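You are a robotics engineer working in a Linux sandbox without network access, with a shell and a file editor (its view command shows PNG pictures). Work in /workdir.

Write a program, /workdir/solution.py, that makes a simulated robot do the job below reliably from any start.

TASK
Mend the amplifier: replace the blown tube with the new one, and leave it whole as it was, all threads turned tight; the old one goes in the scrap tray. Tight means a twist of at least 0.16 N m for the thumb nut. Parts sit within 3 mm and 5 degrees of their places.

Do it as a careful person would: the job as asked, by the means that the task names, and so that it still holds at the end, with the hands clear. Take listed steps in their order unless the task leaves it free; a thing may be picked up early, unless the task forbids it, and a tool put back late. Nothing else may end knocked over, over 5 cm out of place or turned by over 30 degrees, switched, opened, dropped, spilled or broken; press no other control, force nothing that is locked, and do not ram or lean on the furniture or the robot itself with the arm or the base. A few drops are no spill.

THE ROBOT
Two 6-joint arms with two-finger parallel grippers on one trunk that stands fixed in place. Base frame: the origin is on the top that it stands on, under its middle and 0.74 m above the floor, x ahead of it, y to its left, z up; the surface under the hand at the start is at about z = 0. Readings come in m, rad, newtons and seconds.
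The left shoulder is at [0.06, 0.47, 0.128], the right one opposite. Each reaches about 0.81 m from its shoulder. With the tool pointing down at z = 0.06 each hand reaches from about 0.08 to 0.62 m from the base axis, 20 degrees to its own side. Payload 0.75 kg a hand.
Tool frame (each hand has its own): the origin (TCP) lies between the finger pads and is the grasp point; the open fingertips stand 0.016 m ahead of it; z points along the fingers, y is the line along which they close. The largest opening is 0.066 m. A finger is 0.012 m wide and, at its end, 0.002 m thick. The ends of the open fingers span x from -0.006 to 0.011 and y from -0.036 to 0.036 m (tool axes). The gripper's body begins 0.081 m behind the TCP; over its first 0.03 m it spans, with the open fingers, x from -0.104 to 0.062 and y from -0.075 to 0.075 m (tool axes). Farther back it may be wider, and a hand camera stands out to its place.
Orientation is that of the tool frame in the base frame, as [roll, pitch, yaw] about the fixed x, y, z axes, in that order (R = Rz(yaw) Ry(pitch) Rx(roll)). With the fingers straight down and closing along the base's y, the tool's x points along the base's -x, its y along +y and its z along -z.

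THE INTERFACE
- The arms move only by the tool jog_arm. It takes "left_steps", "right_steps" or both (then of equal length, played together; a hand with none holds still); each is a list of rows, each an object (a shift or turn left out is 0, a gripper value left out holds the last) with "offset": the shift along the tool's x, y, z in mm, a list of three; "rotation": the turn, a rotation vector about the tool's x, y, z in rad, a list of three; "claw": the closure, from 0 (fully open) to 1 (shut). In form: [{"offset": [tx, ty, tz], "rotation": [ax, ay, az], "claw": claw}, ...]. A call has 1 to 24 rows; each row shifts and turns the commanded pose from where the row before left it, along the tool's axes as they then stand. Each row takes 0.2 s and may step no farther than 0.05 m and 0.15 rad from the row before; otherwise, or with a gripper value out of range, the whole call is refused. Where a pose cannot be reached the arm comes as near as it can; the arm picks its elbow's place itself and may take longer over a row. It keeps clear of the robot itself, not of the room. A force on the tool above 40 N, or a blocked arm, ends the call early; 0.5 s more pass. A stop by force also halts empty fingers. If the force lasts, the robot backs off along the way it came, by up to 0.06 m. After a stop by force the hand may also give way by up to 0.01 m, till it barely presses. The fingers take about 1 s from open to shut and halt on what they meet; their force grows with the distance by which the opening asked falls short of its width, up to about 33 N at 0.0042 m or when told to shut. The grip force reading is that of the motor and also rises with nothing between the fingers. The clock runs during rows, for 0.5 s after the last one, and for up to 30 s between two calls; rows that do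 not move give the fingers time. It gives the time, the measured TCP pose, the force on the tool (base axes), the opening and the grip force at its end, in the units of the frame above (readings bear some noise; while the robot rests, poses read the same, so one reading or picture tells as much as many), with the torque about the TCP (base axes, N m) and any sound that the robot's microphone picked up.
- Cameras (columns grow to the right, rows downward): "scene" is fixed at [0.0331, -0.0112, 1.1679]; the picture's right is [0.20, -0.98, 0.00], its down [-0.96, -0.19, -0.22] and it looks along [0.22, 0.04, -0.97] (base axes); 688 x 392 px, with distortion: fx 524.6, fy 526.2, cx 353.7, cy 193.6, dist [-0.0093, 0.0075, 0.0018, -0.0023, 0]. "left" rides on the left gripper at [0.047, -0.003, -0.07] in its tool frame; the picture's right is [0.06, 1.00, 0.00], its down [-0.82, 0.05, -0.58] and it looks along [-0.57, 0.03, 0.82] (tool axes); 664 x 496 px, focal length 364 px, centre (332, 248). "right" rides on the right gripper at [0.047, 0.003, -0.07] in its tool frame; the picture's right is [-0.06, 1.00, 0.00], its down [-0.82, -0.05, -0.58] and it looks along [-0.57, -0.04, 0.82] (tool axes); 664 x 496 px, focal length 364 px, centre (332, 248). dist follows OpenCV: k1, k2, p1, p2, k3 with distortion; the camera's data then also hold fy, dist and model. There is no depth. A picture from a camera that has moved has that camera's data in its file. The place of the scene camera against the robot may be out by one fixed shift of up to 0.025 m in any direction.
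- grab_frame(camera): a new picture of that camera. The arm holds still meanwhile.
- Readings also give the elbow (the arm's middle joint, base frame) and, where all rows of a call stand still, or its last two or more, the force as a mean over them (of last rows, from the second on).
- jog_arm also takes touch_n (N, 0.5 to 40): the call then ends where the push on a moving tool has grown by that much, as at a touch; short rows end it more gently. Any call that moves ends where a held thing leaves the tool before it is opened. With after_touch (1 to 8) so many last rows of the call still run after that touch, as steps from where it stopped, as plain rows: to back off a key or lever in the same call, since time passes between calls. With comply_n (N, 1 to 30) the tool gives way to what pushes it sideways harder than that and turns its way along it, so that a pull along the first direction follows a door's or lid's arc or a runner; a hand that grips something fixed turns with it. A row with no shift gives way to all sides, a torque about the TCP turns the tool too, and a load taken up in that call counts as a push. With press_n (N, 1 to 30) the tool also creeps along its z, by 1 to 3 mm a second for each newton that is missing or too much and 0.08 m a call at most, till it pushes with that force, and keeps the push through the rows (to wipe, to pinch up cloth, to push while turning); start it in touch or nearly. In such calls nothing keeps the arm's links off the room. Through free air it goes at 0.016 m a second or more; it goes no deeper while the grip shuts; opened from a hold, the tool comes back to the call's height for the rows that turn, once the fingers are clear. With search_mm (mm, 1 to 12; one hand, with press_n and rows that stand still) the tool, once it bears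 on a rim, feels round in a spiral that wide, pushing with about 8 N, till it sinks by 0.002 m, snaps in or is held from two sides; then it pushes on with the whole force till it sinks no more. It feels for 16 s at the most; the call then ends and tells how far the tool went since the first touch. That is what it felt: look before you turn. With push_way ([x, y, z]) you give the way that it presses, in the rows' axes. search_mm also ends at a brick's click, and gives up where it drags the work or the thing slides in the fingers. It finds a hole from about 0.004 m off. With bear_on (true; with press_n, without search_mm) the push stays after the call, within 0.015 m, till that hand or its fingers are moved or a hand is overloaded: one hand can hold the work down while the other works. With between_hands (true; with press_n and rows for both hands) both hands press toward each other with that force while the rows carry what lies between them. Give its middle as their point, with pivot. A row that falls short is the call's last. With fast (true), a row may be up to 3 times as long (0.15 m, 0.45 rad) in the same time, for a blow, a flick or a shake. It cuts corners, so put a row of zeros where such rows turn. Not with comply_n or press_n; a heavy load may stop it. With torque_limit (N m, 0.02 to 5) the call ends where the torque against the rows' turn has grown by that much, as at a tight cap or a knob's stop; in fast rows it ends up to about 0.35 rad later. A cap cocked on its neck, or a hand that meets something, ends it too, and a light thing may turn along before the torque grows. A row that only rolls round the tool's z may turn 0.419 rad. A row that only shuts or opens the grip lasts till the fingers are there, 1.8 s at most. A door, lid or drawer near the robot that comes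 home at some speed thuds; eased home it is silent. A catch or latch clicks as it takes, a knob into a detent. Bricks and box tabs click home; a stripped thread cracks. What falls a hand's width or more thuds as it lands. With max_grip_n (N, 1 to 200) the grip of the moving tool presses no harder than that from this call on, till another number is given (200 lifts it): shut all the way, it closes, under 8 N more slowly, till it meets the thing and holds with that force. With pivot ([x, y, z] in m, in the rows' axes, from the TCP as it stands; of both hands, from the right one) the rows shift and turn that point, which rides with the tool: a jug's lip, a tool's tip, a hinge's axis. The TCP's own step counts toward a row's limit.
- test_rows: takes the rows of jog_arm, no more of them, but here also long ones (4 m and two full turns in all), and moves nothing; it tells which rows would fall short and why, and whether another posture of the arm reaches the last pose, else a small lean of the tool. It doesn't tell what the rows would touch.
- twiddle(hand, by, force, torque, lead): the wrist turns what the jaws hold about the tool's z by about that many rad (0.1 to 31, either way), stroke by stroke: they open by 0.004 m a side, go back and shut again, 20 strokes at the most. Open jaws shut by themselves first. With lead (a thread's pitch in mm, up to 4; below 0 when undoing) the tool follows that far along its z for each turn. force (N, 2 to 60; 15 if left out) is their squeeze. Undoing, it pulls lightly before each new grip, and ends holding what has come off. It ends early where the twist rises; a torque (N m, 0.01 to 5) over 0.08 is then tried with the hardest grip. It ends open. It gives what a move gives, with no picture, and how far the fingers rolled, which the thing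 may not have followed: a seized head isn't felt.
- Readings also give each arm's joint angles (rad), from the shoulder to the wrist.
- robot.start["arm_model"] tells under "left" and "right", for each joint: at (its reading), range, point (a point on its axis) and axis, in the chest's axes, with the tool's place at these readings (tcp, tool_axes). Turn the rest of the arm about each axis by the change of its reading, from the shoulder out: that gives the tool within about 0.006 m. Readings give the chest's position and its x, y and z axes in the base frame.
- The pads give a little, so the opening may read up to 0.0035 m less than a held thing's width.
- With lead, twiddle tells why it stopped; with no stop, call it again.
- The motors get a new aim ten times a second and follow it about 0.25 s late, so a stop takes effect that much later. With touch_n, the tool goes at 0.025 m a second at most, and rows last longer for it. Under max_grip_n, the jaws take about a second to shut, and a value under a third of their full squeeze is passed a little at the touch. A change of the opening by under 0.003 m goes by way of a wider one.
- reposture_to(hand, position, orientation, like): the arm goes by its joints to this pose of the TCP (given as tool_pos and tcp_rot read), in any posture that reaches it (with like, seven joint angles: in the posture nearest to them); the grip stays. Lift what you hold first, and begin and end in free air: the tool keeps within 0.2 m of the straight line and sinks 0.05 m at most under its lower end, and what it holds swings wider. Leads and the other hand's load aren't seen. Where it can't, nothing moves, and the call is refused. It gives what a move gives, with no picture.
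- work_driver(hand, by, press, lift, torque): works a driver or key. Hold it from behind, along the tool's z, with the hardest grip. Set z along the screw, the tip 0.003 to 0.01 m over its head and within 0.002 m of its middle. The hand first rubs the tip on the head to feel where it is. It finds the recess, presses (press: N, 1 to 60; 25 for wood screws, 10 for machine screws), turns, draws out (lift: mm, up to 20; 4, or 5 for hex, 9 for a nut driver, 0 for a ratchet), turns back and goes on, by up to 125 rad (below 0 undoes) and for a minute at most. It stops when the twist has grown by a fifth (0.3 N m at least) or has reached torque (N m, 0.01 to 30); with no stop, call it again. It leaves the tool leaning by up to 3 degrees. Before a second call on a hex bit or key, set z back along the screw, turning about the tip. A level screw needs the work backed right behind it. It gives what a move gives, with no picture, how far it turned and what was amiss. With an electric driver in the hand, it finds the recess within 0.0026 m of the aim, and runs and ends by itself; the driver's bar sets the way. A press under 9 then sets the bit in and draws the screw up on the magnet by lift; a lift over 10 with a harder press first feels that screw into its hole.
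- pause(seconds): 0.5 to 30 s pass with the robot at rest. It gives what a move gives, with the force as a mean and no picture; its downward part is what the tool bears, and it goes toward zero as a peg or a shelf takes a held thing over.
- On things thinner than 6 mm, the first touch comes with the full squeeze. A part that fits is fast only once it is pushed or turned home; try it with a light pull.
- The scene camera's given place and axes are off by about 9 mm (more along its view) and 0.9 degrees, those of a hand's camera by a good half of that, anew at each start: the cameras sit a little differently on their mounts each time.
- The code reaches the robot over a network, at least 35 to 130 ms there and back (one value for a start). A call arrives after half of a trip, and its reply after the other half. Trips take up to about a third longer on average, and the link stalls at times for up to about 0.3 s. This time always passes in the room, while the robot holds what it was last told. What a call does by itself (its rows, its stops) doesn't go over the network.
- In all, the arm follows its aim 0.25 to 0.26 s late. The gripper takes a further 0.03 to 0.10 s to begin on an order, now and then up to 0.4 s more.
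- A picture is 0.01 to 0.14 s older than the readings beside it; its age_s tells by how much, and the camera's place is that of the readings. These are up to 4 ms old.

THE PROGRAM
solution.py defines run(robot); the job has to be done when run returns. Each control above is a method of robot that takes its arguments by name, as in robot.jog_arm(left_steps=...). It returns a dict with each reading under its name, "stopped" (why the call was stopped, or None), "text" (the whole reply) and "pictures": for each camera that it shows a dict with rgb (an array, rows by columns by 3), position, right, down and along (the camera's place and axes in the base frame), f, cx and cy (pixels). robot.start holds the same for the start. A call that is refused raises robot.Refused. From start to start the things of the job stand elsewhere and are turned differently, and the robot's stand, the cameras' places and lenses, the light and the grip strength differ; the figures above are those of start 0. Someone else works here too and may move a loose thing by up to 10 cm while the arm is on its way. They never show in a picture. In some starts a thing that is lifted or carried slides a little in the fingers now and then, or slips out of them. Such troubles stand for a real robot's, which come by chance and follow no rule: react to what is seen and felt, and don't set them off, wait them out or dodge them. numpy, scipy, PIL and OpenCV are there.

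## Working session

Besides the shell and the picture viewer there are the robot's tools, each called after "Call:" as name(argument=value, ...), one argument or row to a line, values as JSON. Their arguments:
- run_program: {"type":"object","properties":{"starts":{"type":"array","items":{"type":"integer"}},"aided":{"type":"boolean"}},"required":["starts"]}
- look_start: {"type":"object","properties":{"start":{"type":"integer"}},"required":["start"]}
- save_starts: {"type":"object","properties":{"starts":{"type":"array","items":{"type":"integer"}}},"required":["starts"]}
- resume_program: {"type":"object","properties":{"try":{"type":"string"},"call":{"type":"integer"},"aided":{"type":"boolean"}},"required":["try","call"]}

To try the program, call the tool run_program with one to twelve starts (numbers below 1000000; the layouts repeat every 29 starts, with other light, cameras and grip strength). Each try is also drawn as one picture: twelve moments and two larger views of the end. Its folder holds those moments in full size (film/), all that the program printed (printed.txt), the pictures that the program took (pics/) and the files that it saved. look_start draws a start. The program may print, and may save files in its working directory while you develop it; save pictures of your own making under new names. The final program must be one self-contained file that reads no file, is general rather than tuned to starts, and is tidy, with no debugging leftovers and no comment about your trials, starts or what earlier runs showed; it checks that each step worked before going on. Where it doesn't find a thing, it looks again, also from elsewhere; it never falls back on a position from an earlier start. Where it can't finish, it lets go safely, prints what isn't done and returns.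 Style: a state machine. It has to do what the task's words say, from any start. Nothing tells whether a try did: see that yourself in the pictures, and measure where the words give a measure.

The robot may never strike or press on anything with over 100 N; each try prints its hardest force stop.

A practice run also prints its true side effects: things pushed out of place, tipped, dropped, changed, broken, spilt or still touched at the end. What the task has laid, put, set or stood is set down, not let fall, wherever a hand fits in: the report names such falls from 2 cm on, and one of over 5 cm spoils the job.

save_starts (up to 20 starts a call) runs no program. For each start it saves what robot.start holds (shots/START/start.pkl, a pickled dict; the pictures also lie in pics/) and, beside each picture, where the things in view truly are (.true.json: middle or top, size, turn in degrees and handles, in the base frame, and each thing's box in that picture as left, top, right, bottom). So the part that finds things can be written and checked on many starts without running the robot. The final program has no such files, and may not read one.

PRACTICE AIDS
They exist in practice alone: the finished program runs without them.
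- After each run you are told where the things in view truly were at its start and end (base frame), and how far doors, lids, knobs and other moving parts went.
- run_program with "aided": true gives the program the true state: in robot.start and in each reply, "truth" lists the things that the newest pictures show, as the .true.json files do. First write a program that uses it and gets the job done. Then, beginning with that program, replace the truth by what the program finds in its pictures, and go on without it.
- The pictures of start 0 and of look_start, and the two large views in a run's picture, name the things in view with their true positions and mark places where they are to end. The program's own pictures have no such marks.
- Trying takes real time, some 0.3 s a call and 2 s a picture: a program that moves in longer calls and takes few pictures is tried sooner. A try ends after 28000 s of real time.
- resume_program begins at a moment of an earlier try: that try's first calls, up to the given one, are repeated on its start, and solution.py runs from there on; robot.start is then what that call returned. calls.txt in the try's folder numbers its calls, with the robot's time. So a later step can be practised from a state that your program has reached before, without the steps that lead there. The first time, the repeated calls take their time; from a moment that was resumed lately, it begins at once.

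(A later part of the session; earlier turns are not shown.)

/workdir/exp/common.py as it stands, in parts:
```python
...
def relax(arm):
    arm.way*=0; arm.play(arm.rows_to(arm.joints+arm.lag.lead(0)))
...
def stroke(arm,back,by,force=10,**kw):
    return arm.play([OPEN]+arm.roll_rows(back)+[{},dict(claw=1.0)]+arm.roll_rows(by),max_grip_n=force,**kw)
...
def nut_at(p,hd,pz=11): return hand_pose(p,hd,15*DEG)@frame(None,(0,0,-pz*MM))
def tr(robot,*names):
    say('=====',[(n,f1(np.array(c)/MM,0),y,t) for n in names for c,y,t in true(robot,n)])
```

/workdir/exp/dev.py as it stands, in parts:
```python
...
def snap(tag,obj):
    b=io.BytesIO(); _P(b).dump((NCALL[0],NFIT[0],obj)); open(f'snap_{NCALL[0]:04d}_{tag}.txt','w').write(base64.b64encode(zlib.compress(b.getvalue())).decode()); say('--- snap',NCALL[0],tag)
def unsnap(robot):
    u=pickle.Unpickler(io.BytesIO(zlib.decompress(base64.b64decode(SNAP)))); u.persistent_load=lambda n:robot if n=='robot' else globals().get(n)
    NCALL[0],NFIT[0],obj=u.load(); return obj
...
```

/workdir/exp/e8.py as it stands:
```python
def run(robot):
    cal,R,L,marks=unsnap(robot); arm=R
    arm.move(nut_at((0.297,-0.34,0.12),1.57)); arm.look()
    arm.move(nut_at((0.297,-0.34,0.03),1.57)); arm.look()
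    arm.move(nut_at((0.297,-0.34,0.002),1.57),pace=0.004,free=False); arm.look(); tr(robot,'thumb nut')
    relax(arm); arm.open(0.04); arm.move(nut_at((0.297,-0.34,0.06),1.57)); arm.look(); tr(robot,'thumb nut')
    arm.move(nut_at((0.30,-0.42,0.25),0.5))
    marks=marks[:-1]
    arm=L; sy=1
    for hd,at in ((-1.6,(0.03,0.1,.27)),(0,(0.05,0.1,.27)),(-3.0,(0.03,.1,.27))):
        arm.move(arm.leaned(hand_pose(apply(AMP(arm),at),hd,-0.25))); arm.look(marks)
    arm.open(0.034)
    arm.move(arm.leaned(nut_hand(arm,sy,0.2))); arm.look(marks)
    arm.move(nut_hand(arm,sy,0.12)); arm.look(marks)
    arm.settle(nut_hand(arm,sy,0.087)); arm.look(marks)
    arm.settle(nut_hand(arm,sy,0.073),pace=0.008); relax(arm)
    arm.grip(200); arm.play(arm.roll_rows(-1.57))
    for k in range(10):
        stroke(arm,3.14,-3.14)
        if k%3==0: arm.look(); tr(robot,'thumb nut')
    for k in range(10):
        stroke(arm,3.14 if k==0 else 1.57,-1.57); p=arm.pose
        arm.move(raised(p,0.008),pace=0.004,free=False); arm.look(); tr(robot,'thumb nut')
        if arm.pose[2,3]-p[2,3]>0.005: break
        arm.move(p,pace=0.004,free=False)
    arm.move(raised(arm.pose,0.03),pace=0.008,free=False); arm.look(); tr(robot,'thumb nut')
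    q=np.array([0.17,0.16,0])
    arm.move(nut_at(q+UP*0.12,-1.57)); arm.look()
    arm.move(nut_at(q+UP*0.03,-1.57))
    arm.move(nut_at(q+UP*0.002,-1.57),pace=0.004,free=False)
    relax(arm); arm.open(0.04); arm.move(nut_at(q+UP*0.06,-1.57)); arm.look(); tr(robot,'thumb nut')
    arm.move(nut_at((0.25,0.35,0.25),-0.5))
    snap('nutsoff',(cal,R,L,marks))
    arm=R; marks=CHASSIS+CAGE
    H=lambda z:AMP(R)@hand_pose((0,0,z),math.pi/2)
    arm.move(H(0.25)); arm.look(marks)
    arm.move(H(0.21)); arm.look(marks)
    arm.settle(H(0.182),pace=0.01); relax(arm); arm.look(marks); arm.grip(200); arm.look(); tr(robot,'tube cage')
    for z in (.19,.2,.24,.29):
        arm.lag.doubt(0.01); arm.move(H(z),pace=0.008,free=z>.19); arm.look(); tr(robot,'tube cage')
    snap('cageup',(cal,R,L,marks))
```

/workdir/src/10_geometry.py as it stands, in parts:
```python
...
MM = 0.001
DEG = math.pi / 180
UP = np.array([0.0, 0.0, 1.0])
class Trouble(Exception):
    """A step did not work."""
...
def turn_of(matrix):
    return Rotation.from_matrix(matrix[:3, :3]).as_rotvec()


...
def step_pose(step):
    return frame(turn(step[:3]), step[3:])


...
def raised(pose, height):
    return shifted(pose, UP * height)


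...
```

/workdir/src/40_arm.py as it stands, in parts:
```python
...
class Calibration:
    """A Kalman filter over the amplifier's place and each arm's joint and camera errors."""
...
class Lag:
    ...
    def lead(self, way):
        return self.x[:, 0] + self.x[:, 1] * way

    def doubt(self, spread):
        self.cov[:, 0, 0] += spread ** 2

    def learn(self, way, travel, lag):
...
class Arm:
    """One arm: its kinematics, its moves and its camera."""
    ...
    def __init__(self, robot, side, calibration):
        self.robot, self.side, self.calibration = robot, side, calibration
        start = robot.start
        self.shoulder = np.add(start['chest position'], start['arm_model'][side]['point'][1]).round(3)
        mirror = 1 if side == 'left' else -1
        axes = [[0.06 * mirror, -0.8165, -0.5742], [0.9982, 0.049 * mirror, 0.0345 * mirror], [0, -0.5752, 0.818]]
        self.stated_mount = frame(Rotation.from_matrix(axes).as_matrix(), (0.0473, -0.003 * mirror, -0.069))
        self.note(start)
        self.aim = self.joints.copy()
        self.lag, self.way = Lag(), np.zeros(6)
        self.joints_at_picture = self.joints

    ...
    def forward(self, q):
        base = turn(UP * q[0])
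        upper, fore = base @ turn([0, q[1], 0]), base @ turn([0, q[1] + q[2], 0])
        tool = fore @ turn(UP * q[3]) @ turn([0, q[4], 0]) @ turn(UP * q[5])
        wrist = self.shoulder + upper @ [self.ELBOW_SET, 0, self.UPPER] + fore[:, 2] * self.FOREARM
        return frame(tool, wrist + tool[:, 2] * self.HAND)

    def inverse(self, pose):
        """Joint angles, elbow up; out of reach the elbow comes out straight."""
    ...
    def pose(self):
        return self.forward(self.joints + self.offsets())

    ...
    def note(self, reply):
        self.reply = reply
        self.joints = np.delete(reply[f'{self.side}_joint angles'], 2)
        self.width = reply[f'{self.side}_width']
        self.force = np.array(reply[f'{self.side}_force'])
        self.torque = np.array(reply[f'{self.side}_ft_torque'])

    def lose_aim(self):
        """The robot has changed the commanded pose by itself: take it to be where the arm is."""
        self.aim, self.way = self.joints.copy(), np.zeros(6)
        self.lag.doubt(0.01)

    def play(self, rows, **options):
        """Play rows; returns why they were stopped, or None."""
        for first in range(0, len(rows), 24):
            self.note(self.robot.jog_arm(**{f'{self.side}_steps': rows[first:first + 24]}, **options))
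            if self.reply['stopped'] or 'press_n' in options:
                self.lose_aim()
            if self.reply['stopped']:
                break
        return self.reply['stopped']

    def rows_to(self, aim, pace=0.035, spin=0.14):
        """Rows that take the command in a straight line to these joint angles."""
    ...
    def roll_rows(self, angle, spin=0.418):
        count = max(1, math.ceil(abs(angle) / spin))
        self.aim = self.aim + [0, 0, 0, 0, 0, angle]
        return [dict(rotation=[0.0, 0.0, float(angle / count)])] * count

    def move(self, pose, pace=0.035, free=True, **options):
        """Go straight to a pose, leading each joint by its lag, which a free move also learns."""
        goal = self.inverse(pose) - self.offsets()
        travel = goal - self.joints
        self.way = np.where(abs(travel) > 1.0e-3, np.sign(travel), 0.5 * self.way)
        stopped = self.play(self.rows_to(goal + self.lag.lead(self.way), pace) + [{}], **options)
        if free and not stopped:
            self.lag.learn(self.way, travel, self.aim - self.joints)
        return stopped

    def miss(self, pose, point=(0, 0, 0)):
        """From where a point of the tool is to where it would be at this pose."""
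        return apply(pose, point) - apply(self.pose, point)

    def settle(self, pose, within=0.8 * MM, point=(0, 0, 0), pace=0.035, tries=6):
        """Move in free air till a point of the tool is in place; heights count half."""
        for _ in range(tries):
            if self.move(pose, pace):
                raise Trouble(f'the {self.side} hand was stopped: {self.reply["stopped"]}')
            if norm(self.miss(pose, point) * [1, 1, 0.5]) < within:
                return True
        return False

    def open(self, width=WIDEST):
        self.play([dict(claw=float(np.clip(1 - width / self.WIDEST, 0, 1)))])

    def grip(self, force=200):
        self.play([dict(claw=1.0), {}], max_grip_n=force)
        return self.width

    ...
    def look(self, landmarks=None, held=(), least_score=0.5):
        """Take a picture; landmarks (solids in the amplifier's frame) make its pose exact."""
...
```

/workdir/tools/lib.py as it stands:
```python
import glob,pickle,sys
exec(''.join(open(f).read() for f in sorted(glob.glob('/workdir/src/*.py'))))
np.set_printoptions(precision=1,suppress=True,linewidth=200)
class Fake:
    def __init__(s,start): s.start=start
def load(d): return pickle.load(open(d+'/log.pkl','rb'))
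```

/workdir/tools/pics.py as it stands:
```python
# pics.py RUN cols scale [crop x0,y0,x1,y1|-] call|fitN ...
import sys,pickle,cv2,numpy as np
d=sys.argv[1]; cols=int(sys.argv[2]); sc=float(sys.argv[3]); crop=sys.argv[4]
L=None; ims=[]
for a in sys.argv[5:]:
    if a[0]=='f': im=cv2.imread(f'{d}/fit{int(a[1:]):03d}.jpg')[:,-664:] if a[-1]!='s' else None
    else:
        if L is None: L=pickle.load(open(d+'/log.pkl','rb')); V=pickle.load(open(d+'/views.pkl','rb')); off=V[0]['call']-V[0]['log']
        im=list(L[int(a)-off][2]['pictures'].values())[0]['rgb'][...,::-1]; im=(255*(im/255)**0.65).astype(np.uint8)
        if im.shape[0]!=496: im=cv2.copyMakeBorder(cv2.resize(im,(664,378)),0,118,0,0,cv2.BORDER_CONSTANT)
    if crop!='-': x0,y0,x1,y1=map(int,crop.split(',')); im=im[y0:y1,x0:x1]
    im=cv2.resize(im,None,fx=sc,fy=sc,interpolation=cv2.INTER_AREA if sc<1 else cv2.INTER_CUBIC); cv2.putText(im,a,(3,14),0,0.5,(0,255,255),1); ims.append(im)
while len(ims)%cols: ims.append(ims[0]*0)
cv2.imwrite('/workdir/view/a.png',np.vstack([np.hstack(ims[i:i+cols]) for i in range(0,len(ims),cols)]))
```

```bash
cd /workdir; tools/last; cat $(tools/last)/dev.txt | cut -c1-200 | sed "s/'thumb nut', //g"
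```

```text
/workdir/runs/010_start0
#66 t148 r jog 4 | [296.8 -338.8 134.0][15.2 -0.2] hd 90.2 F[3 1 -0] Tz0.01 w24.1
#68 t150 r jog 4 | [296.3 -342.8 39.6][15.3 -0.4] hd 89.8 F[0 -0 1] Tz0.02 w24.1
#70 t152 r jog 8 | [299.2 -341.4 19.3][15.4 -0.2] hd 89.8 F[-9 -6 30] Tz-0.03 w23.9
===== [('[297 -4 68]', -90.0, 0), ('[292 -344 10]', 99.0, 7)]
#72 t154 r jog 1 | [298.2 -341.6 19.2][15.4 0.1] hd 90.1 F[-1 0 -2] Tz-0.03 w24.1
#73 t155 r jog 1 | [298.4 -341.5 19.4][15.6 0.0] hd 90.1 F[-1 -0 0] Tz0.00 w40.1
#74 t156 r jog 3 | [297.1 -343.0 70.2][14.9 0.4] hd 90.1 F[1 0 -2] Tz-0.02 w40.1
===== [('[297 -4 68]', -90.0, 0), ('[292 -344 8]', 100.0, 0)]
#76 t159 r jog 12 | [295.1 -423.9 258.1][7.4 -13.2] hd 28.3 F[0 -0 -2] Tz-0.02 w40.1
#77 t163 l jog 16 | [330.5 966.4 261.0][12.6 -15.9] hd 90.1 F[-3 6 -4] Tz-0.03 w65.9
#78   fit14 look/look score 0.00 n 0 chi 0.0 (0.0s)
#79 t167 l jog 14 | [344.5 972.6 265.5][23.7 -0.6] hd 5.3 F[2 -3 2] Tz-0.02 w65.9
#80   fit15 look/look score 0.00 n 0 chi 0.0 (0.0s)
#81 t173 l jog 24 | [312.8 972.5 265.0][9.6 -20.8] hd 172.7 F[4 -8 3] Tz-0.02 w65.9
#82 t173 l jog 1 | [312.8 972.5 265.0][9.6 -20.8] hd 172.7 F[2 -8 4] Tz0.04 w65.9
#83   fit16 look/look score 0.00 n 0 chi 0.0 (0.0s)
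#84 t175 l jog 1 | [312.7 972.1 263.9][9.4 -20.8] hd 172.8 F[4 -8 3] Tz0.01 w34.0
#85 t178 l jog 14 | [280.1 947.9 208.1][14.2 -1.3] hd 94.7 F[4 -6 2] Tz-0.02 w34.0
#86   fit17 look/look score 0.00 n 0 chi 0.0 (0.0s)
#87 t180 l jog 4 | [270.0 950.4 136.2][15.1 0.0] hd 95.9 F[0 -0 1] Tz0.01 w34.0
#88   fit18 look/look score 0.00 n 0 chi 0.0 (0.0s)
#89 t182 l jog 3 | [265.7 953.2 98.8][15.0 0.8] hd 96.5 F[-0 -1 2] Tz0.01 w34.0
#90 t183 l jog 2 | [261.7 953.1 96.2][15.2 1.8] hd 97.1 F[1 -1 1] Tz-0.04 w34.0
#91 t184 l jog 2 | [258.7 955.2 98.2][15.7 2.8] hd 97.2 F[-1 2 -1] Tz-0.01 w34.0
#92 t185 l jog 2 | [257.3 958.1 100.5][16.5 3.2] hd 96.9 F[-2 2 -1] Tz-0.02 w34.0
#93 t186 l jog 2 | [256.7 958.5 100.6][16.6 3.4] hd 96.9 F[0 1 -0] Tz0.00 w34.0
#94 t187 l jog 2 | [255.9 956.6 97.7][16.2 3.6] hd 96.8 F[2 -4 1] Tz-0.04 w34.0
#95   fit19 look/look score 0.00 n 0 chi 0.0 (0.0s)
#96 t189 l jog 4 | [256.8 958.0 86.7][16.6 3.3] hd 96.7 F[1 0 2] Tz-0.03 w34.0
#97 t190 l jog 2 | [255.9 956.5 85.6][16.2 3.5] hd 96.7 F[-1 -0 1] Tz0.04 w34.0
#98 t191 l jog 2 | [257.2 957.3 85.7][16.4 3.5] hd 96.5 F[-2 3 -0] Tz-0.01 w34.0
#99 t192 l jog 2 | [256.7 956.9 83.7][16.4 3.5] hd 96.6 F[1 -2 1] Tz-0.01 w34.0
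#100 t193 l jog 2 | [257.0 956.9 84.8][16.3 3.5] hd 96.6 F[-1 3 -2] Tz0.02 w34.0
#101 t194 l jog 2 | [257.4 958.0 86.9][16.5 3.5] hd 96.6 F[-1 4 -1] Tz0.02 w34.0
#102 t199 l jog 24 | [292.2 144.4 92.9][-9.8 -0.4] hd -63.5 F[-2 -2 0] Tz0.03 w34.0
#103 t201 l jog 4 | [308.5 77.4 91.9][-12.1 -1.1] hd -80.5 F[2 2 2] Tz0.07 w34.0 stopped in row 4 (left hand): the force on the tool passed its limit at 55 N (the readings are from after the stop); th
#104 t202 l jog 2 max_grip_n=200 | [307.8 77.6 90.5][-12.1 -1.1] hd -79.3 F[1 1 3] Tz0.06 w0.0
#105 t204 l jog 4 | [306.1 77.5 89.3][-11.9 -1.1] hd -168.8 F[2 2 0] Tz0.02 w0.0
#106 t206 l jog 19 max_grip_n=10 | [298.2 81.0 90.6][-10.8 -0.9] hd -101.9 F[0 1 1] Tz0.00 w34.0 stopped in row 7 (left hand): the force on the tool passed its limit at 46 N (the readings are from aft
===== [('[297 -4 68]', -90.0, 0), ('[292 -344 8]', 100.0, 0)]
#108 t213 l jog 19 max_grip_n=10 | [298.7 81.2 91.1][-10.9 -0.8] hd -101.4 F[-1 -0 0] Tz0.06 w0.0
#109 t221 l jog 19 max_grip_n=10 | [299.1 80.5 91.8][-11.0 -0.9] hd -101.3 F[-0 1 0] Tz0.00 w0.0
#110 t223 l jog 19 max_grip_n=10 | [290.7 83.3 92.3][-10.0 -0.6] hd -96.8 F[-1 0 -0] Tz-0.02 w34.0 stopped in row 4 (left hand): the force on the tool passed its limit at 44 N (the readings are from a
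===== [('[297 -4 68]', -90.0, 0), ('[292 -344 8]', 100.0, 0)]
#112 t230 l jog 19 max_grip_n=10 | [290.9 83.0 92.8][-10.0 -0.6] hd -96.8 F[-1 -1 1] Tz-0.01 w0.0
#113 t237 l jog 19 max_grip_n=10 | [290.8 83.4 92.8][-9.9 -0.6] hd -96.4 F[-1 -1 -0] Tz-0.02 w0.0
#114 t244 l jog 19 max_grip_n=10 | [290.8 82.5 92.7][-10.1 -0.5] hd -96.6 F[-0 -1 0] Tz0.02 w0.0
===== [('[297 -4 68]', -90.0, 0), ('[292 -344 8]', 100.0, 0)]
#116 t251 l jog 19 max_grip_n=10 | [290.7 82.6 92.5][-10.1 -0.5] hd -96.5 F[-1 -1 -0] Tz0.01 w0.0
#117 t258 l jog 19 max_grip_n=10 | [290.9 83.0 92.4][-10.0 -0.6] hd -97.0 F[1 1 0] Tz0.01 w0.0
#118 t265 l jog 19 max_grip_n=10 | [292.3 83.6 92.5][-10.1 -0.6] hd -96.4 F[-0 -2 -1] Tz0.00 w0.0
===== [('[297 -4 68]', -90.0, 0), ('[292 -344 8]', 100.0, 0)]
#120 t272 l jog 15 max_grip_n=10 | [291.5 83.1 92.5][-10.1 -0.6] hd -6.5 F[-1 -1 -1] Tz0.03 w0.0
#121 t278 l jog 24 | [316.8 52.6 118.7][-13.8 -2.4] hd 178.9 F[-3 -2 -0] Tz-0.01 w0.0
===== [('[297 -4 68]', -90.0, 0), ('[292 -344 8]', 100.0, 0)]
#123 t280 l jog 24 | [311.0 52.7 125.5][-12.8 -1.8] hd -137.7 F[-1 -0 0] Tz0.03 w0.0 stopped in row 10 (left hand): the arm was blocked (hand on something outside); the commanded pose is now the measu
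===== [('[297 -4 68]', -90.0, 0), ('[292 -344 8]', 100.0, 0)]
#125 t282 l jog 8 | [322.1 46.0 131.2][-11.6 -0.7] hd -145.9 F[-2 -4 3] Tz-0.01 w0.0 stopped in row 3 (left hand): the force on the tool passed its limit at 45 N (the readings are from after the stop)
#127 t283 l jog 9 | [327.1 49.2 133.2][-10.5 -0.3] hd -148.7 F[-0 0 1] Tz0.00 w0.0 stopped in row 2 (left hand): the force on the tool passed its limit at 47 N (the readings are from after the stop); 
#128 t285 l jog 24 | [334.3 53.9 133.1][-8.7 0.6] hd -153.6 F[2 3 1] Tz0.03 w0.0 stopped in row 5 (left hand): the force on the tool passed its limit at 53 N (the readings are from after the stop); th
#129 t286 l jog 2 | [307.4 51.2 133.3][-8.9 4.2] hd -145.6 F[8 -4 -2] Tz0.31 w0.0
#130 t288 l jog 1 | [307.9 49.9 134.1][-9.2 4.1] hd -145.7 F[1 1 0] Tz-0.02 w40.1
#131 t289 l jog 10 | [311.1 54.4 136.9][-7.3 5.2] hd -148.8 F[1 1 2] Tz0.01 w40.1 stopped in row 3 (left hand): the force on the tool passed its limit at 52 N (the readings are from after the stop); t
===== [('[297 -4 68]', -90.0, 0), ('[292 -344 8]', 100.0, 0)]
#133 t290 l jog 18 | [323.3 62.1 136.9][-3.6 6.2] hd -156.6 F[2 4 0] Tz0.05 w40.1 stopped in row 3 (left hand): the force on the tool passed its limit at 47 N (the readings are from after the stop); t
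--- snap 133 nutsoff
#134 t293 r jog 11 | [299.5 -124.9 250.6][-0.6 -0.8] hd 90.3 F[-3 -4 -3] Tz-0.03 w40.1
#135   fit20 look/look score 0.92 n 121 chi 0.4 (0.1s)
#136 t295 r jog 3 | [302.7 -124.8 210.7][-0.2 0.2] hd 90.4 F[2 4 2] Tz0.00 w40.1
#137   fit21 look/look score 0.94 n 137 chi 0.5 (0.1s)
#138 t297 r jog 5 | [303.5 -123.5 185.1][0.4 -0.3] hd 90.2 F[1 0 1] Tz0.01 w40.1
#139 t298 r jog 2 | [301.9 -124.3 183.0][0.1 -0.1] hd 90.2 F[1 -1 1] Tz0.00 w40.1
#140 t299 r jog 1 | [301.3 -123.6 182.6][0.1 -0.1] hd 90.2 F[-1 -2 -0] Tz-0.02 w40.1
#141   fit22 look/look score 0.89 n 132 chi 0.9 (0.1s)
#142 t301 r jog 2 max_grip_n=200 | [301.7 -123.7 183.0][0.2 -0.2] hd 90.3 F[-2 -2 1] Tz0.05 w6.8
===== [('tube cage', '[297 -130 123]', -90.0, 0)]
#144 t302 r jog 3 | [300.4 -123.3 183.1][-0.2 0.3] hd 90.3 F[2 5 -13] Tz-0.05 w6.8
===== [('tube cage', '[296 -130 124]', -90.0, 0)]
#146 t304 r jog 3 | [298.0 -123.0 185.8][-0.9 0.7] hd 91.2 F[0 3 -24] Tz0.07 w6.8
===== [('tube cage', '[294 -131 126]', -89.0, 1)]
#148 t306 r jog 8 | [296.7 -133.4 195.6][-4.1 2.5] hd 93.4 F[-9 -12 -2] Tz0.09 w7.0 stopped in row 5 (right hand): the force on the tool passed its limit at 40 N (the readings are from after the stop)
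===== [('tube cage', '[287 -141 136]', -87.0, 6)]
#150 t307 r jog 14 | [296.1 -134.9 199.9][-5.7 4.0] hd 93.3 F[-10 -12 2] Tz-0.08 w7.0 stopped in row 6 (right hand): the force on the tool passed its limit at 40 N (the readings are from after the sto
===== [('tube cage', '[283 -144 141]', -87.0, 9)]
--- snap 151 cageup
```

```bash
cd /workdir && cat > tools/t11.py <<'E'
exec(open('/workdir/tools/lib.py').read())
L=load('runs/009_start0'); s=L[0][2]
for side in ('left','right'): m=s['arm_model'][side]; print(np.array(m['axis']).round(1).tolist(),m['range'])
L=L+load('runs/010_start0')[1:]
arm=Arm(Fake(s),'right',Calibration()); C=arm.forward(arm.joints); X=[];Y=[]
def jac(q):
    T=arm.forward(q); return np.array([np.r_[(arm.forward(q+e*1e-6)-T)[:3,3],turn_of(arm.forward(q+e*1e-6)@inv(T))] for e in np.eye(6)]).T/1e-6
for i,(n,kw,o) in enumerate(L):
    if n=='jog_arm' and 'right_steps' in kw:
        if o['stopped']: break
        for r in kw['right_steps']: C=C@step_pose(np.r_[r.get('rotation',[0,0,0]),np.array(r.get('offset',[0,0,0]))*MM])
        arm.note(o); X.append(arm.inverse(C)-arm.joints); Y.append(-jac(arm.joints).T@np.r_[arm.force,arm.torque])
        if i in (70,144,146): print(X[-1]*1e3,Y[-1]*10)
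X=np.array(X);Y=np.array(Y)
for k in range(6):
    p=np.polyfit(X[:,k],Y[:,k],1); print(k,'%.1f %.2f res %.3f of %.3f'%(*p,np.std(Y[:,k]-np.polyval(p,X[:,k])),np.std(Y[:,k])))
print([o['text'].split('\n')[0] for n,k,o in L[1:] if o.get('stopped')][0])
print([l for l in L[148][2]['text'].split('\n') if 'stop' in l])
E
python3 tools/t11.py
```

```text
[[0.0, 0.0, -1.0], [0.0, 1.0, 0.0], [0.0, 0.0, 0.0], [0.0, 1.0, 0.0], [-0.9, 0.0, -0.3], [0.0, 1.0, 0.0], [0.0, -0.0, 1.0]] [[-3.05433, 3.05433], [-1.81514, 1.22173], [0.0, 0.0], [0.03491, 3.10669], [-3.05433, 3.05433], [-1.8326, 2.19911], [-3.05433, 3.05433]]
[[0.0, 0.0, 1.0], [-0.6, 0.8, 0.0], [0.0, 0.0, 0.0], [-0.6, 0.8, 0.0], [0.7, 0.6, 0.4], [-0.6, 0.8, -0.0], [-0.0, -0.0, -1.0]] [[-3.05433, 3.05433], [-1.81514, 1.22173], [0.0, 0.0], [0.03491, 3.10669], [-3.05433, 3.05433], [-1.8326, 2.19911], [-3.05433, 3.05433]]
[ -4.2  24.5  12.9  -0.6 -15.1 -13.5] [  4.5  63.6  18.5  -0.3 -21.9  -0.9]
[ -9.6 -11.4 -14.6   1.7  13.6  -6.2] [ -6.4 -55.2 -24.6  -4.1  12.6  -0.6]
[-14.7 -18.  -29.8  -1.5  21.9   4.7] [ -5.6 -96.5 -59.8  -6.1  10.3   0.6]
0 41.2 0.25 res 0.236 of 0.290
1 133.7 0.13 res 1.338 of 1.632
2 108.6 0.08 res 0.797 of 1.093
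3 12.3 0.03 res 0.164 of 0.172
4 52.0 -0.12 res 0.444 of 0.513
5 2.5 -0.01 res 0.030 of 0.035
time_s: 200.8
['stops so far: 10, the hardest at 55 N', 'stopped in row 5 (right hand): the force on the tool passed its limit at 40 N (the readings are from after the stop); the commanded pose is now the measured one']
```

```bash
cd /workdir && python3 - <<'E'
p='src/40_arm.py'; s=open(p).read()
s=s.replace("        self.note(start)\n","        self.signs = np.array([-mirror, 1, 1, -mirror, 1, -mirror])\n        self.note(start)\n")
s=s.replace("_joint angles'], 2)\n","_joint angles'], 2) * self.signs\n")
s=s.replace('''        """Play rows; returns why they were stopped, or None."""
''','''        """Play rows; a stop is a trouble."""
''').replace('''                break
        return self.reply['stopped']
''','''                raise Trouble(f'the {self.side} hand was stopped: {self.reply["stopped"]}')
''')
s=s.replace('''        stopped = self.play(self.rows_to(goal + self.lag.lead(self.way), pace) + [{}], **options)
        if free and not stopped:
            self.lag.learn(self.way, travel, self.aim - self.joints)
        return stopped
''','''        self.play(self.rows_to(goal + self.lag.lead(self.way), pace) + [{}], **options)
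        if free:
            self.lag.learn(self.way, travel, self.aim - self.joints)
''').replace('''            if self.move(pose, pace):
                raise Trouble(f'the {self.side} hand was stopped: {self.reply["stopped"]}')
''','''            self.move(pose, pace)
''').replace("        self.lag.doubt(0.01)\n","        self.lag.x[:, 0] = 0\n        self.lag.doubt(0.01)\n")
open(p,'w').write(s)
p='exp/e8.py'; s=open(p).read()
s=s.replace("unsnap(robot); arm=R","unsnap(robot); arm=R; R.signs=np.ones(6); L.signs=np.array([-1,1,1,-1,1,-1]); L.joints=L.joints*L.signs; L.aim=L.aim*L.signs")
s=s.replace("arm.move(nut_at((0.297,-0.34,0.002),1.57),pace=0.004,free=False)","press(arm,3,8); press(arm,3,4); arm.play([{}]); arm.move(arm.pose,free=False)")
s=s.replace("arm.move(nut_at(q+UP*0.002,-1.57),pace=0.004,free=False)","press(arm,3,14)")
open(p,'w').write(s)
E
cat >> exp/common.py <<'E'
def press(arm,force,n,**kw): arm.play([{}]*n,press_n=force,push_way=(-arm.pose[2,:3]).round(3).tolist(),**kw)
E
tools/build e8 runs/009_start0/snap_0065_off.txt
```

```text
(no output)
```

Call:
resume_program(
  try="009_start0",
  call=65,
  aided=true,
)

```text
start 0: the program ran to its end; ended at 306 s after 74 calls; force stops 0; side effects: none; picture: runs/011_start0/film.png
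truly, at the start (base frame, m): tube cage middle [0.297, -0.13, 0.123], turned -90.0 degrees; new tube middle [0.092, 0.037, 0.043], turned -19.0 degrees; thumb nut middle [0.297, -0.004, 0.068], turned -90.0 degrees; thumb nut middle [0.297, -0.256, 0.068], turned -90.0 degrees; scrap tray inside top [0.392, 0.105, 0.004], turned -90.0 degrees; tuner washer middle [0.338, 0.455, 0.016], turned 90.0 degrees; tuner washer middle [0.338, 0.495, 0.016], turned 90.0 degrees; tuner nut middle [0.376, 0.455, 0.012], turned 90.0 degrees; tuner nut middle [0.376, 0.495, 0.012], turned 90.0 degrees; tube amplifier middle [0.331, -0.13, 0.062], turned -90.0 degrees; peg board middle [0.357, 0.515, 0.01], turned -90.0 degrees; bass tuner middle [0.365, 0.637, 0.027], turned -90.0 degrees; bass neck middle [0.467, 0.516, 0.016], turned -90.0 degrees; bass tuner middle [0.365, 0.691, 0.027], turned -90.0 degrees; amplifier leaflet middle [0.624, -0.275, 0.133], turned -89.0 degrees; bass neck leaflet middle [0.641, 0.51, 0.133], turned -90.0 degrees
truly, at the end (base frame, m): tube cage middle [0.297, -0.13, 0.123], turned -90.0 degrees; new tube middle [0.092, 0.037, 0.043], turned -19.0 degrees; thumb nut middle [0.297, -0.004, 0.074], turned -22.0 degrees; thumb nut middle [0.288, -0.346, 0.008], turned 102.0 degrees; tube rest middle [0.247, 0.095, 0.01], turned -90.0 degrees; tube amplifier middle [0.33, -0.13, 0.062], turned -90.0 degrees; scrap tray middle [0.392, 0.105, 0.016], turned -90.0 degrees; amplifier leaflet middle [0.624, -0.275, 0.133], turned -89.0 degrees
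.lag.lead(self.way), pace) + [{}], **options)
    ~~~~~~~~~^^^^^^^^^^^^^^^^^^^^^^^^^^^^^^^^^^^^^^^^^^^^^^^^^^^^^^^^^^^^^^^^^^^^^^
  File "solution.py", line 581, in play
    raise Trouble(f'the {self.side} hand was stopped: {self.reply["stopped"]}')
<run_path>.Trouble: the left hand was stopped: stopped in row 6 (left hand): the held thing left the tool; the commanded pose is now the measured one
```

```bash
cd /workdir; tools/last; cat $(tools/last)/dev.txt | cut -c1-250 | sed "s/'thumb nut', //g; s/max_grip_n/g/; s/push_way=[^]]*]//"
```

```text
/workdir/runs/011_start0
#66 t148 r jog 4 | [295.6 -338.9 133.2][15.3 -0.1] hd 90.0 F[2 2 1] Tz0.02 w24.1
#68 t150 r jog 4 | [296.5 -342.6 39.7][15.3 -0.2] hd 89.8 F[1 0 2] Tz-0.01 w24.1
#70 t153 r jog 8 press_n=3  | [296.9 -343.1 30.5][15.2 -0.3] hd 89.8 F[2 1 1] Tz0.05 w24.1
#71 t154 r jog 4 press_n=3  | [297.3 -344.1 27.0][15.2 -0.4] hd 89.9 F[0 -0 0] Tz0.02 w24.1
#72 t155 r jog 1 | [296.7 -344.2 26.1][15.1 -0.3] hd 89.8 F[1 -0 2] Tz0.04 w24.1
#73 t156 r jog 2 | [296.6 -344.3 25.5][15.2 -0.4] hd 89.7 F[1 -0 1] Tz0.08 w24.1
===== [('[297 -4 68]', -90.0, 0), ('[289 -347 16]', 99.0, 7)]
#75 t157 r jog 1 | [296.2 -344.6 24.5][15.1 -0.4] hd 89.6 F[0 0 1] Tz0.04 w24.1
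#76 t158 r jog 1 | [295.9 -344.7 23.7][15.1 -0.2] hd 89.6 F[-1 -1 0] Tz-0.07 w40.1
#77 t159 r jog 3 | [293.9 -345.8 64.6][14.7 0.6] hd 89.9 F[-1 0 -2] Tz-0.03 w40.1
===== [('[297 -4 68]', -90.0, 0), ('[288 -346 8]', 102.0, 0)]
#79 t163 r jog 12 | [295.4 -421.5 260.9][7.3 -13.1] hd 28.4 F[0 0 -3] Tz0.05 w40.1
#80 t167 l jog 16 | [334.3 -25.2 262.6][-12.6 -16.1] hd -89.9 F[-1 3 -1] Tz0.00 w65.9
#81   fit14 look/look score 0.88 n 82 chi 1.2 (0.1s)
#82 t171 l jog 15 | [357.7 -28.3 262.7][-25.4 -0.8] hd -3.2 F[1 -1 2] Tz0.00 w65.9
#83   fit15 look/look score 0.89 n 126 chi 0.9 (0.2s)
#84 t177 l jog 24 | [333.5 -26.9 279.7][-12.2 -20.9] hd -163.6 F[1 -1 2] Tz0.01 w65.9
#85 t178 l jog 2 | [333.4 -26.8 277.3][-11.3 -21.8] hd -170.1 F[-2 3 -1] Tz-0.06 w65.9
#86   fit16 look/look score 0.88 n 134 chi 0.8 (0.1s)
#87 t179 l jog 1 | [332.5 -27.0 277.9][-11.5 -21.7] hd -170.5 F[-2 3 -2] Tz-0.04 w34.0
#88 t183 l jog 14 | [304.8 2.5 201.9][-14.2 0.2] hd -89.4 F[4 -7 2] Tz-0.02 w34.0
#89   fit17 look/look score 0.79 n 112 chi 0.6 (0.1s)
#90 t185 l jog 4 | [303.7 3.7 130.2][-15.0 0.1] hd -89.5 F[-1 -1 1] Tz0.01 w34.0
#91   fit18 look/look score 0.55 n 87 chi 1.0 (0.1s)
#92 t186 l jog 2 | [302.9 2.1 100.8][-15.4 0.1] hd -89.8 F[-0 -1 1] Tz0.02 w34.0
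#93 t187 l jog 2 | [305.3 2.6 97.9][-14.9 -0.3] hd -90.2 F[-2 4 -1] Tz-0.01 w34.0
#94 t188 l jog 2 | [305.7 1.7 98.3][-14.7 -0.2] hd -90.3 F[-4 4 0] Tz0.00 w34.0
#95 t189 l jog 2 | [305.1 -0.3 98.8][-15.2 0.0] hd -90.0 F[2 -3 1] Tz-0.03 w34.0
#96 t190 l jog 2 | [306.0 1.4 96.6][-15.1 0.0] hd -90.1 F[2 -4 -1] Tz0.01 w34.0
#97 t191 l jog 2 | [305.6 2.1 95.6][-14.9 0.1] hd -90.1 F[1 -4 -1] Tz0.01 w34.0
#98   fit19 look/look score 0.40 n 71 chi 1.0 (0.2s)
#99 t193 l jog 5 | [305.2 2.5 82.2][-15.1 0.1] hd -89.9 F[-1 0 1] Tz0.01 w34.0
#100 t195 l jog 3 | [305.4 2.4 84.8][-14.8 0.1] hd -89.8 F[-2 5 -0] Tz0.01 w34.0
#101 t196 l jog 2 | [302.3 0.3 83.6][-15.1 0.2] hd -90.4 F[1 -1 0] Tz-0.01 w34.0
#102 t197 l jog 3 | [306.5 0.9 87.1][-15.2 -0.0] hd -89.8 F[-2 4 -2] Tz0.07 w34.0
#103 t198 l jog 3 | [305.9 2.0 83.0][-15.1 -0.2] hd -90.0 F[2 -1 2] Tz-0.04 w34.0
#104 t199 l jog 2 | [304.0 1.4 83.1][-15.1 0.1] hd -89.9 F[-1 2 -1] Tz0.03 w34.0
#105 t200 l jog 1 | [304.4 1.1 83.1][-15.2 0.0] hd -89.9 F[1 -2 1] Tz0.01 w34.0
#106 t201 l jog 2 g=200 | [304.7 1.3 83.1][-15.1 -0.1] hd -90.0 F[0 0 0] Tz0.03 w23.8
#107 t203 l jog 4 | [304.1 1.5 82.9][-14.9 -0.1] hd -0.8 F[-1 1 -0] Tz-0.03 w25.1
#108 t208 l jog 19 g=10 | [303.9 1.3 82.2][-15.1 -0.1] hd -0.6 F[3 -4 -0] Tz-0.05 w23.9
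===== [('[297 -4 68]', 155.0, 0), ('[288 -346 8]', 102.0, 0)]
#110 t215 l jog 19 g=10 | [305.3 1.7 83.0][-15.0 -0.2] hd -0.4 F[1 -2 -0] Tz-0.07 w23.9
#111 t221 l jog 19 g=10 | [305.1 1.4 83.6][-15.1 -0.1] hd -0.4 F[-0 -1 0] Tz0.00 w23.9
#112 t227 l jog 19 g=10 | [305.4 1.0 84.8][-15.3 -0.3] hd -0.5 F[4 -4 1] Tz-0.04 w23.9
===== [('[297 -4 70]', -24.0, 0), ('[288 -346 8]', 102.0, 0)]
#114 t233 l jog 19 g=10 | [304.8 1.3 84.1][-15.2 -0.1] hd -0.3 F[0 -1 0] Tz-0.02 w23.9
#115 t239 l jog 19 g=10 | [303.7 1.2 84.0][-15.1 -0.0] hd -0.6 F[-0 -1 -0] Tz-0.04 w23.9
#116 t245 l jog 19 g=10 | [305.1 0.8 84.8][-15.3 -0.2] hd -0.5 F[1 -2 0] Tz-0.09 w23.9
===== [('[297 -4 71]', 156.0, 0), ('[288 -346 8]', 102.0, 0)]
#118 t251 l jog 19 g=10 | [305.2 0.9 84.8][-15.3 -0.2] hd -0.2 F[-0 -1 -0] Tz-0.04 w23.9
#119 t257 l jog 19 g=10 | [304.2 0.4 84.8][-15.3 -0.1] hd -0.6 F[2 -2 1] Tz-0.06 w23.9
#120 t262 l jog 19 g=10 | [303.9 0.1 85.3][-15.2 -0.3] hd -0.8 F[-0 -1 0] Tz-0.07 w23.9
===== [('[297 -4 73]', -25.0, 0), ('[288 -346 8]', 102.0, 0)]
#122 t268 l jog 15 g=10 | [304.7 0.3 85.9][-15.3 -0.2] hd -90.2 F[2 -3 1] Tz-0.05 w22.6
#123 t270 l jog 6 | [304.9 2.5 89.4][-14.3 -0.1] hd -90.2 F[0 -0 -8] Tz-0.03 w22.6
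===== [('[297 -4 73]', 67.0, 0), ('[288 -346 8]', 102.0, 0)]
#125 t272 l jog 5 | [304.8 2.3 89.0][-15.1 -0.5] hd -90.2 F[1 0 5] Tz-0.06 w22.6
#126 t278 l jog 11 g=10 | [305.3 2.0 88.7][-15.3 -0.4] hd -90.7 F[-0 0 0] Tz0.01 w22.6
#127 t280 l jog 6 | [304.9 2.8 90.7][-14.7 -0.4] hd -90.4 F[2 -4 -8] Tz0.04 w22.6
===== [('[297 -4 73]', 157.0, 0), ('[288 -346 8]', 102.0, 0)]
#129 t281 l jog 5 | [304.7 2.6 91.2][-15.3 -0.6] hd -90.6 F[1 -2 5] Tz-0.01 w22.6
#130 t287 l jog 11 g=10 | [305.3 3.0 91.5][-15.4 -0.6] hd -90.8 F[-3 2 0] Tz-0.01 w22.6
#131 t288 l jog 6 | [304.5 4.0 94.8][-14.6 -0.4] hd -91.0 F[1 -1 -7] Tz-0.01 w22.6
===== [('[297 -4 73]', -114.0, 0), ('[288 -346 8]', 102.0, 0)]
#133 t290 l jog 5 | [304.5 3.9 94.2][-15.2 -0.7] hd -91.1 F[0 -1 4] Tz-0.01 w22.6
#134 t295 l jog 11 g=10 | [304.7 2.7 93.7][-15.6 -0.8] hd -91.0 F[2 -4 0] Tz-0.01 w22.6
#135 t297 l jog 6 | [304.7 4.4 98.4][-14.8 -0.6] hd -91.0 F[-0 -0 -3] Tz0.01 w22.6
===== [('[297 -2 79]', -24.0, 3), ('[288 -346 8]', 102.0, 0)]
#137 t299 l jog 5 | [304.4 3.0 93.0][-15.5 -1.0] hd -90.9 F[1 -4 3] Tz0.01 w22.6
#138 t304 l jog 11 g=10 | [305.2 9.1 95.5][-14.8 -0.7] hd -92.3 F[-2 8 1] Tz-0.17 w22.2
#139 t306 l jog 6 | [305.6 9.7 99.4][-14.5 -0.8] hd -91.9 F[0 0 -0] Tz0.03 w11.2 stopped in row 6 (left hand): the held thing left the tool; the commanded pose is now the measured one
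Traceback (most recent call last):
  File "solution.py", line 793, in run
    try: _run(Rec(robot))
         ~~~~^^^^^^^^^^^^
  File "solution.py", line 706, in run
    arm.move(raised(p,0.008),pace=0.004,free=False); arm.look(); tr(robot,'thumb nut')
    ~~~~~~~~^^^^^^^^^^^^^^^^^^^^^^^^^^^^^^^^^^^^^^^
  File "solution.py", line 608, in move
    self.play(self.rows_to(goal + self.lag.lead(self.way), pace) + [{}], **options)
    ~~~~~~~~~^^^^^^^^^^^^^^^^^^^^^^^^^^^^^^^^^^^^^^^^^^^^^^^^^^^^^^^^^^^^^^^^^^^^^^
  File "solution.py", line 581, in play
    raise Trouble(f'the {self.side} hand was stopped: {self.reply["stopped"]}')
<run_path>.Trouble: the left hand was stopped: stopped in row 6 (left hand): the held thing left the tool; the commanded pose is now the measured one
```

```bash
cd /workdir
cat >> exp/common.py <<'E'
def lower(arm,pose,most=0.014,step=0.0025):
    for d in np.arange(0,most,step):
        arm.move(raised(pose,-d),pace=0.004,free=False)
        if arm.miss(raised(pose,-d))[2]<-0.0025: break
    relax(arm)
E
python3 - <<'E'
p='/workdir/exp/e8.py'; s=open(p).read()
s=s.replace("press(arm,3,8); press(arm,3,4); arm.play([{}]); arm.move(arm.pose,free=False)","lower(arm,nut_at((0.297,-0.34,0.011),1.57))")
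s=s.replace("press(arm,3,14)","lower(arm,nut_at(q+UP*0.011,-1.57))")
a=s.index("    arm.grip(200); arm.play(arm.roll_rows(-1.57))"); b=s.index("    arm.move(raised(arm.pose,0.03)")
s=s[:a]+'''    stroke(arm,45*DEG,-135*DEG,200)
    for k in range(11): stroke(arm,3.1416,-3.1416)
    arm.look(); tr(robot,'thumb nut'); snap('last',(cal,R,L,marks))
    stroke(arm,3.1416,-1.57,20); arm.look(); tr(robot,'thumb nut'); p=arm.pose
    for d in (4,8,12): arm.move(raised(p,d*MM),pace=0.004,free=False)
'''+s[b:]
s=s.replace("    arm.settle(H(0.182)","    snap('overcage',(cal,R,L,marks))\n    arm.settle(H(0.182)")
open(p,'w').write(s)
E
tools/build e8 runs/009_start0/snap_0065_off.txt
```

```text
(no output)
```

Call:
resume_program(
  try="009_start0",
  call=65,
  aided=true,
)

```text
start 0: the program ran to its end; ended at 309 s after 88 calls; force stops 0; side effects: amp cage is still touched; picture: runs/012_start0/film.png
truly, at the start (base frame, m): tube cage middle [0.297, -0.13, 0.123], turned -90.0 degrees; new tube middle [0.092, 0.037, 0.043], turned -19.0 degrees; thumb nut middle [0.297, -0.004, 0.068], turned -90.0 degrees; thumb nut middle [0.297, -0.256, 0.068], turned -90.0 degrees; scrap tray inside top [0.392, 0.105, 0.004], turned -90.0 degrees; tuner washer middle [0.338, 0.455, 0.016], turned 90.0 degrees; tuner washer middle [0.338, 0.495, 0.016], turned 90.0 degrees; tuner nut middle [0.376, 0.455, 0.012], turned 90.0 degrees; tuner nut middle [0.376, 0.495, 0.012], turned 90.0 degrees; tube amplifier middle [0.331, -0.13, 0.062], turned -90.0 degrees; peg board middle [0.357, 0.515, 0.01], turned -90.0 degrees; bass tuner middle [0.365, 0.637, 0.027], turned -90.0 degrees; bass neck middle [0.467, 0.516, 0.016], turned -90.0 degrees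; bass tuner middle [0.365, 0.691, 0.027], turned -90.0 degrees; amplifier leaflet middle [0.624, -0.275, 0.133], turned -89.0 degrees; bass neck leaflet middle [0.641, 0.51, 0.133], turned -90.0 degrees
truly, at the end (base frame, m): tube cage middle [0.299, -0.13, 0.234], turned -90.0 degrees; rectifier tube middle [0.297, -0.186, 0.102], turned -90.0 degrees; new tube middle [0.092, 0.037, 0.043], turned -19.0 degrees; thumb nut middle [0.166, 0.158, 0.008], turned -68.0 degrees; thumb nut middle [0.292, -0.345, 0.008], turned 100.0 degrees; blown tube middle [0.297, -0.13, 0.102], turned -90.0 degrees; scrap tray inside top [0.392, 0.105, 0.004], turned -90.0 degrees; tube amplifier middle [0.33, -0.13, 0.062], turned -90.0 degrees; tuner washer middle [0.338, 0.455, 0.016], turned 90.0 degrees; tuner washer middle [0.338, 0.495, 0.016], turned 90.0 degrees; tuner nut middle [0.376, 0.455, 0.012], turned 90.0 degrees; tuner nut middle [0.376, 0.495, 0.012], turned 90.0 degrees; peg board middle [0.357, 0.515, 0.01], turned -90.0 degrees; tube rest middle [0.247, 0.095, 0.01], turned -90.0 degrees; scrap tray middle [0.392, 0.105, 0.016], turned -90.0 degrees; bass neck middle [0.467, 0.516, 0.016], turned -90.0 degrees
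```

```bash
cd /workdir; tools/last; cat $(tools/last)/dev.txt | cut -c1-250 | sed "s/'thumb nut', //g; s/max_grip_n/g/; s/push_way=[^]]*]//" | sed -n '3,12p;/snap.*last/,$p'
```

```text
/workdir/runs/012_start0
#70 t152 r jog 6 | [298.5 -342.3 23.1][14.9 -0.1] hd 90.1 F[2 0 2] Tz0.06 w24.1
#71 t153 r jog 2 | [297.4 -342.2 19.5][15.1 -0.0] hd 90.2 F[1 1 1] Tz0.00 w24.1
#72 t154 r jog 2 | [297.6 -342.2 19.3][15.3 -0.1] hd 89.9 F[-4 -2 12] Tz0.03 w23.9
#73 t155 r jog 1 | [297.8 -342.3 18.8][15.3 -0.1] hd 89.9 F[-2 -1 3] Tz-0.03 w23.9
===== [('[297 -4 68]', -90.0, 0), ('[290 -345 10]', 100.0, 7)]
#75 t156 r jog 1 | [298.0 -342.2 19.3][15.3 -0.2] hd 89.9 F[-1 0 2] Tz-0.01 w24.1
#76 t157 r jog 1 | [298.0 -342.2 19.3][15.3 -0.2] hd 89.9 F[-1 0 0] Tz-0.03 w40.1
#77 t159 r jog 3 | [295.3 -343.8 68.1][15.0 -0.0] hd 90.2 F[-0 -0 -3] Tz-0.03 w40.1
===== [('[297 -4 68]', -90.0, 0), ('[292 -345 8]', 100.0, 0)]
#79 t162 r jog 12 | [295.3 -421.8 260.4][7.3 -13.3] hd 28.0 F[1 1 -2] Tz-0.03 w40.1
--- snap 116 last
#117 t270 l jog 15 g=20 | [306.5 2.1 86.4][-15.0 -0.2] hd -90.1 F[-2 4 -0] Tz-0.03 w22.4
===== [('[297 -4 74]', -68.0, 4), ('[292 -345 8]', 100.0, 0)]
#119 t272 l jog 5 | [307.1 1.1 91.7][-14.9 -0.2] hd -90.3 F[-0 -0 -3] Tz0.02 w22.4
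#120 t273 l jog 2 | [305.9 2.9 94.4][-14.6 0.0] hd -90.0 F[2 -3 -2] Tz0.00 w22.4
#121 t274 l jog 3 | [306.7 1.8 97.9][-14.8 -0.1] hd -90.1 F[0 0 -2] Tz0.03 w22.4
#122 t276 l jog 5 | [305.3 2.2 127.4][-14.6 0.0] hd -90.4 F[-0 -1 -3] Tz0.00 w22.4
===== [('[297 -4 116]', -68.0, 4), ('[292 -345 8]', 100.0, 0)]
#124 t278 l jog 8 | [171.4 162.8 134.9][-15.6 -0.6] hd -90.1 F[2 -4 0] Tz0.01 w22.4
#126 t280 l jog 4 | [168.3 163.2 36.7][-14.7 0.3] hd -89.5 F[-0 -1 2] Tz-0.03 w22.4
#127 t282 l jog 6 | [172.0 162.6 24.2][-15.2 -0.3] hd -89.7 F[-0 0 2] Tz-0.04 w22.4
#128 t283 l jog 1 | [172.5 163.6 24.6][-15.0 -0.3] hd -90.0 F[0 -1 -3] Tz0.00 w22.4
#129 t284 l jog 1 | [173.7 164.1 25.5][-15.1 -0.4] hd -89.8 F[1 -1 -3] Tz0.03 w22.4
#130 t285 l jog 1 | [174.3 164.2 26.1][-15.1 -0.5] hd -89.8 F[0 -1 -2] Tz0.00 w40.5
#131 t286 l jog 3 | [171.7 163.9 76.9][-15.6 -0.5] hd -90.1 F[0 0 -2] Tz0.04 w40.5
===== [('[166 158 8]', -68.0, 0), ('[292 -345 8]', 100.0, 0)]
#133 t289 l jog 11 | [245.8 348.5 264.1][-8.0 -13.6] hd -29.3 F[0 0 -1] Tz0.02 w40.5
--- snap 133 nutsoff
#134 t292 r jog 11 | [306.4 -129.9 252.0][-1.2 -0.8] hd 89.9 F[-3 -3 -3] Tz0.00 w40.1
#135   fit20 look/look score 0.91 n 120 chi 0.3 (0.1s)
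#136 t293 r jog 3 | [306.1 -125.8 206.9][-0.3 0.2] hd 89.9 F[4 4 2] Tz-0.01 w40.1
#137   fit21 look/look score 0.90 n 131 chi 0.9 (0.1s)
--- snap 137 overcage
#138 t295 r jog 4 | [305.3 -127.4 182.1][0.0 0.2] hd 89.6 F[2 4 1] Tz-0.01 w40.1
#139 t296 r jog 2 | [306.2 -127.8 182.1][-0.1 -0.1] hd 89.7 F[1 4 1] Tz-0.03 w40.1
#140 t297 r jog 2 | [305.0 -127.4 180.0][-0.0 0.1] hd 89.9 F[4 4 1] Tz-0.02 w40.1
#141 t298 r jog 2 | [304.7 -127.9 180.9][-0.0 0.1] hd 89.9 F[0 1 -2] Tz0.02 w40.1
#142 t299 r jog 1 | [304.5 -128.1 181.5][-0.1 0.2] hd 89.9 F[-1 -1 -1] Tz-0.02 w40.1
#143   fit22 look/look score 0.90 n 134 chi 1.1 (0.1s)
#144 t301 r jog 2 g=200 | [303.3 -127.7 180.6][-0.2 0.2] hd 90.1 F[-1 -0 -1] Tz0.02 w6.3
===== [('tube cage', '[297 -130 123]', -90.0, 0)]
#146 t303 r jog 3 | [303.0 -128.1 189.0][-0.6 0.3] hd 89.8 F[0 -0 -5] Tz0.04 w6.3
===== [('tube cage', '[297 -131 132]', -90.0, 0)]
#148 t304 r jog 3 | [302.3 -127.8 196.3][-0.6 0.5] hd 89.9 F[0 0 -5] Tz-0.01 w6.3
===== [('tube cage', '[296 -130 139]', -90.0, 0)]
#150 t306 r jog 7 | [305.3 -126.5 243.9][0.5 -0.2] hd 90.2 F[-1 -1 -5] Tz0.01 w6.3
===== [('tube cage', '[300 -128 186]', -90.0, 1)]
#152 t309 r jog 7 | [304.7 -128.0 292.0][0.0 -0.3] hd 89.6 F[-2 -5 -5] Tz-0.02 w6.3
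===== [('tube cage', '[299 -130 234]', -91.0, 1)]
--- snap 153 cageup
```

```bash
cd /workdir && python3 tools/pics.py runs/012_start0 3 0.7 - f21 f22 145 149 151 153
```

```text
(no output)
```

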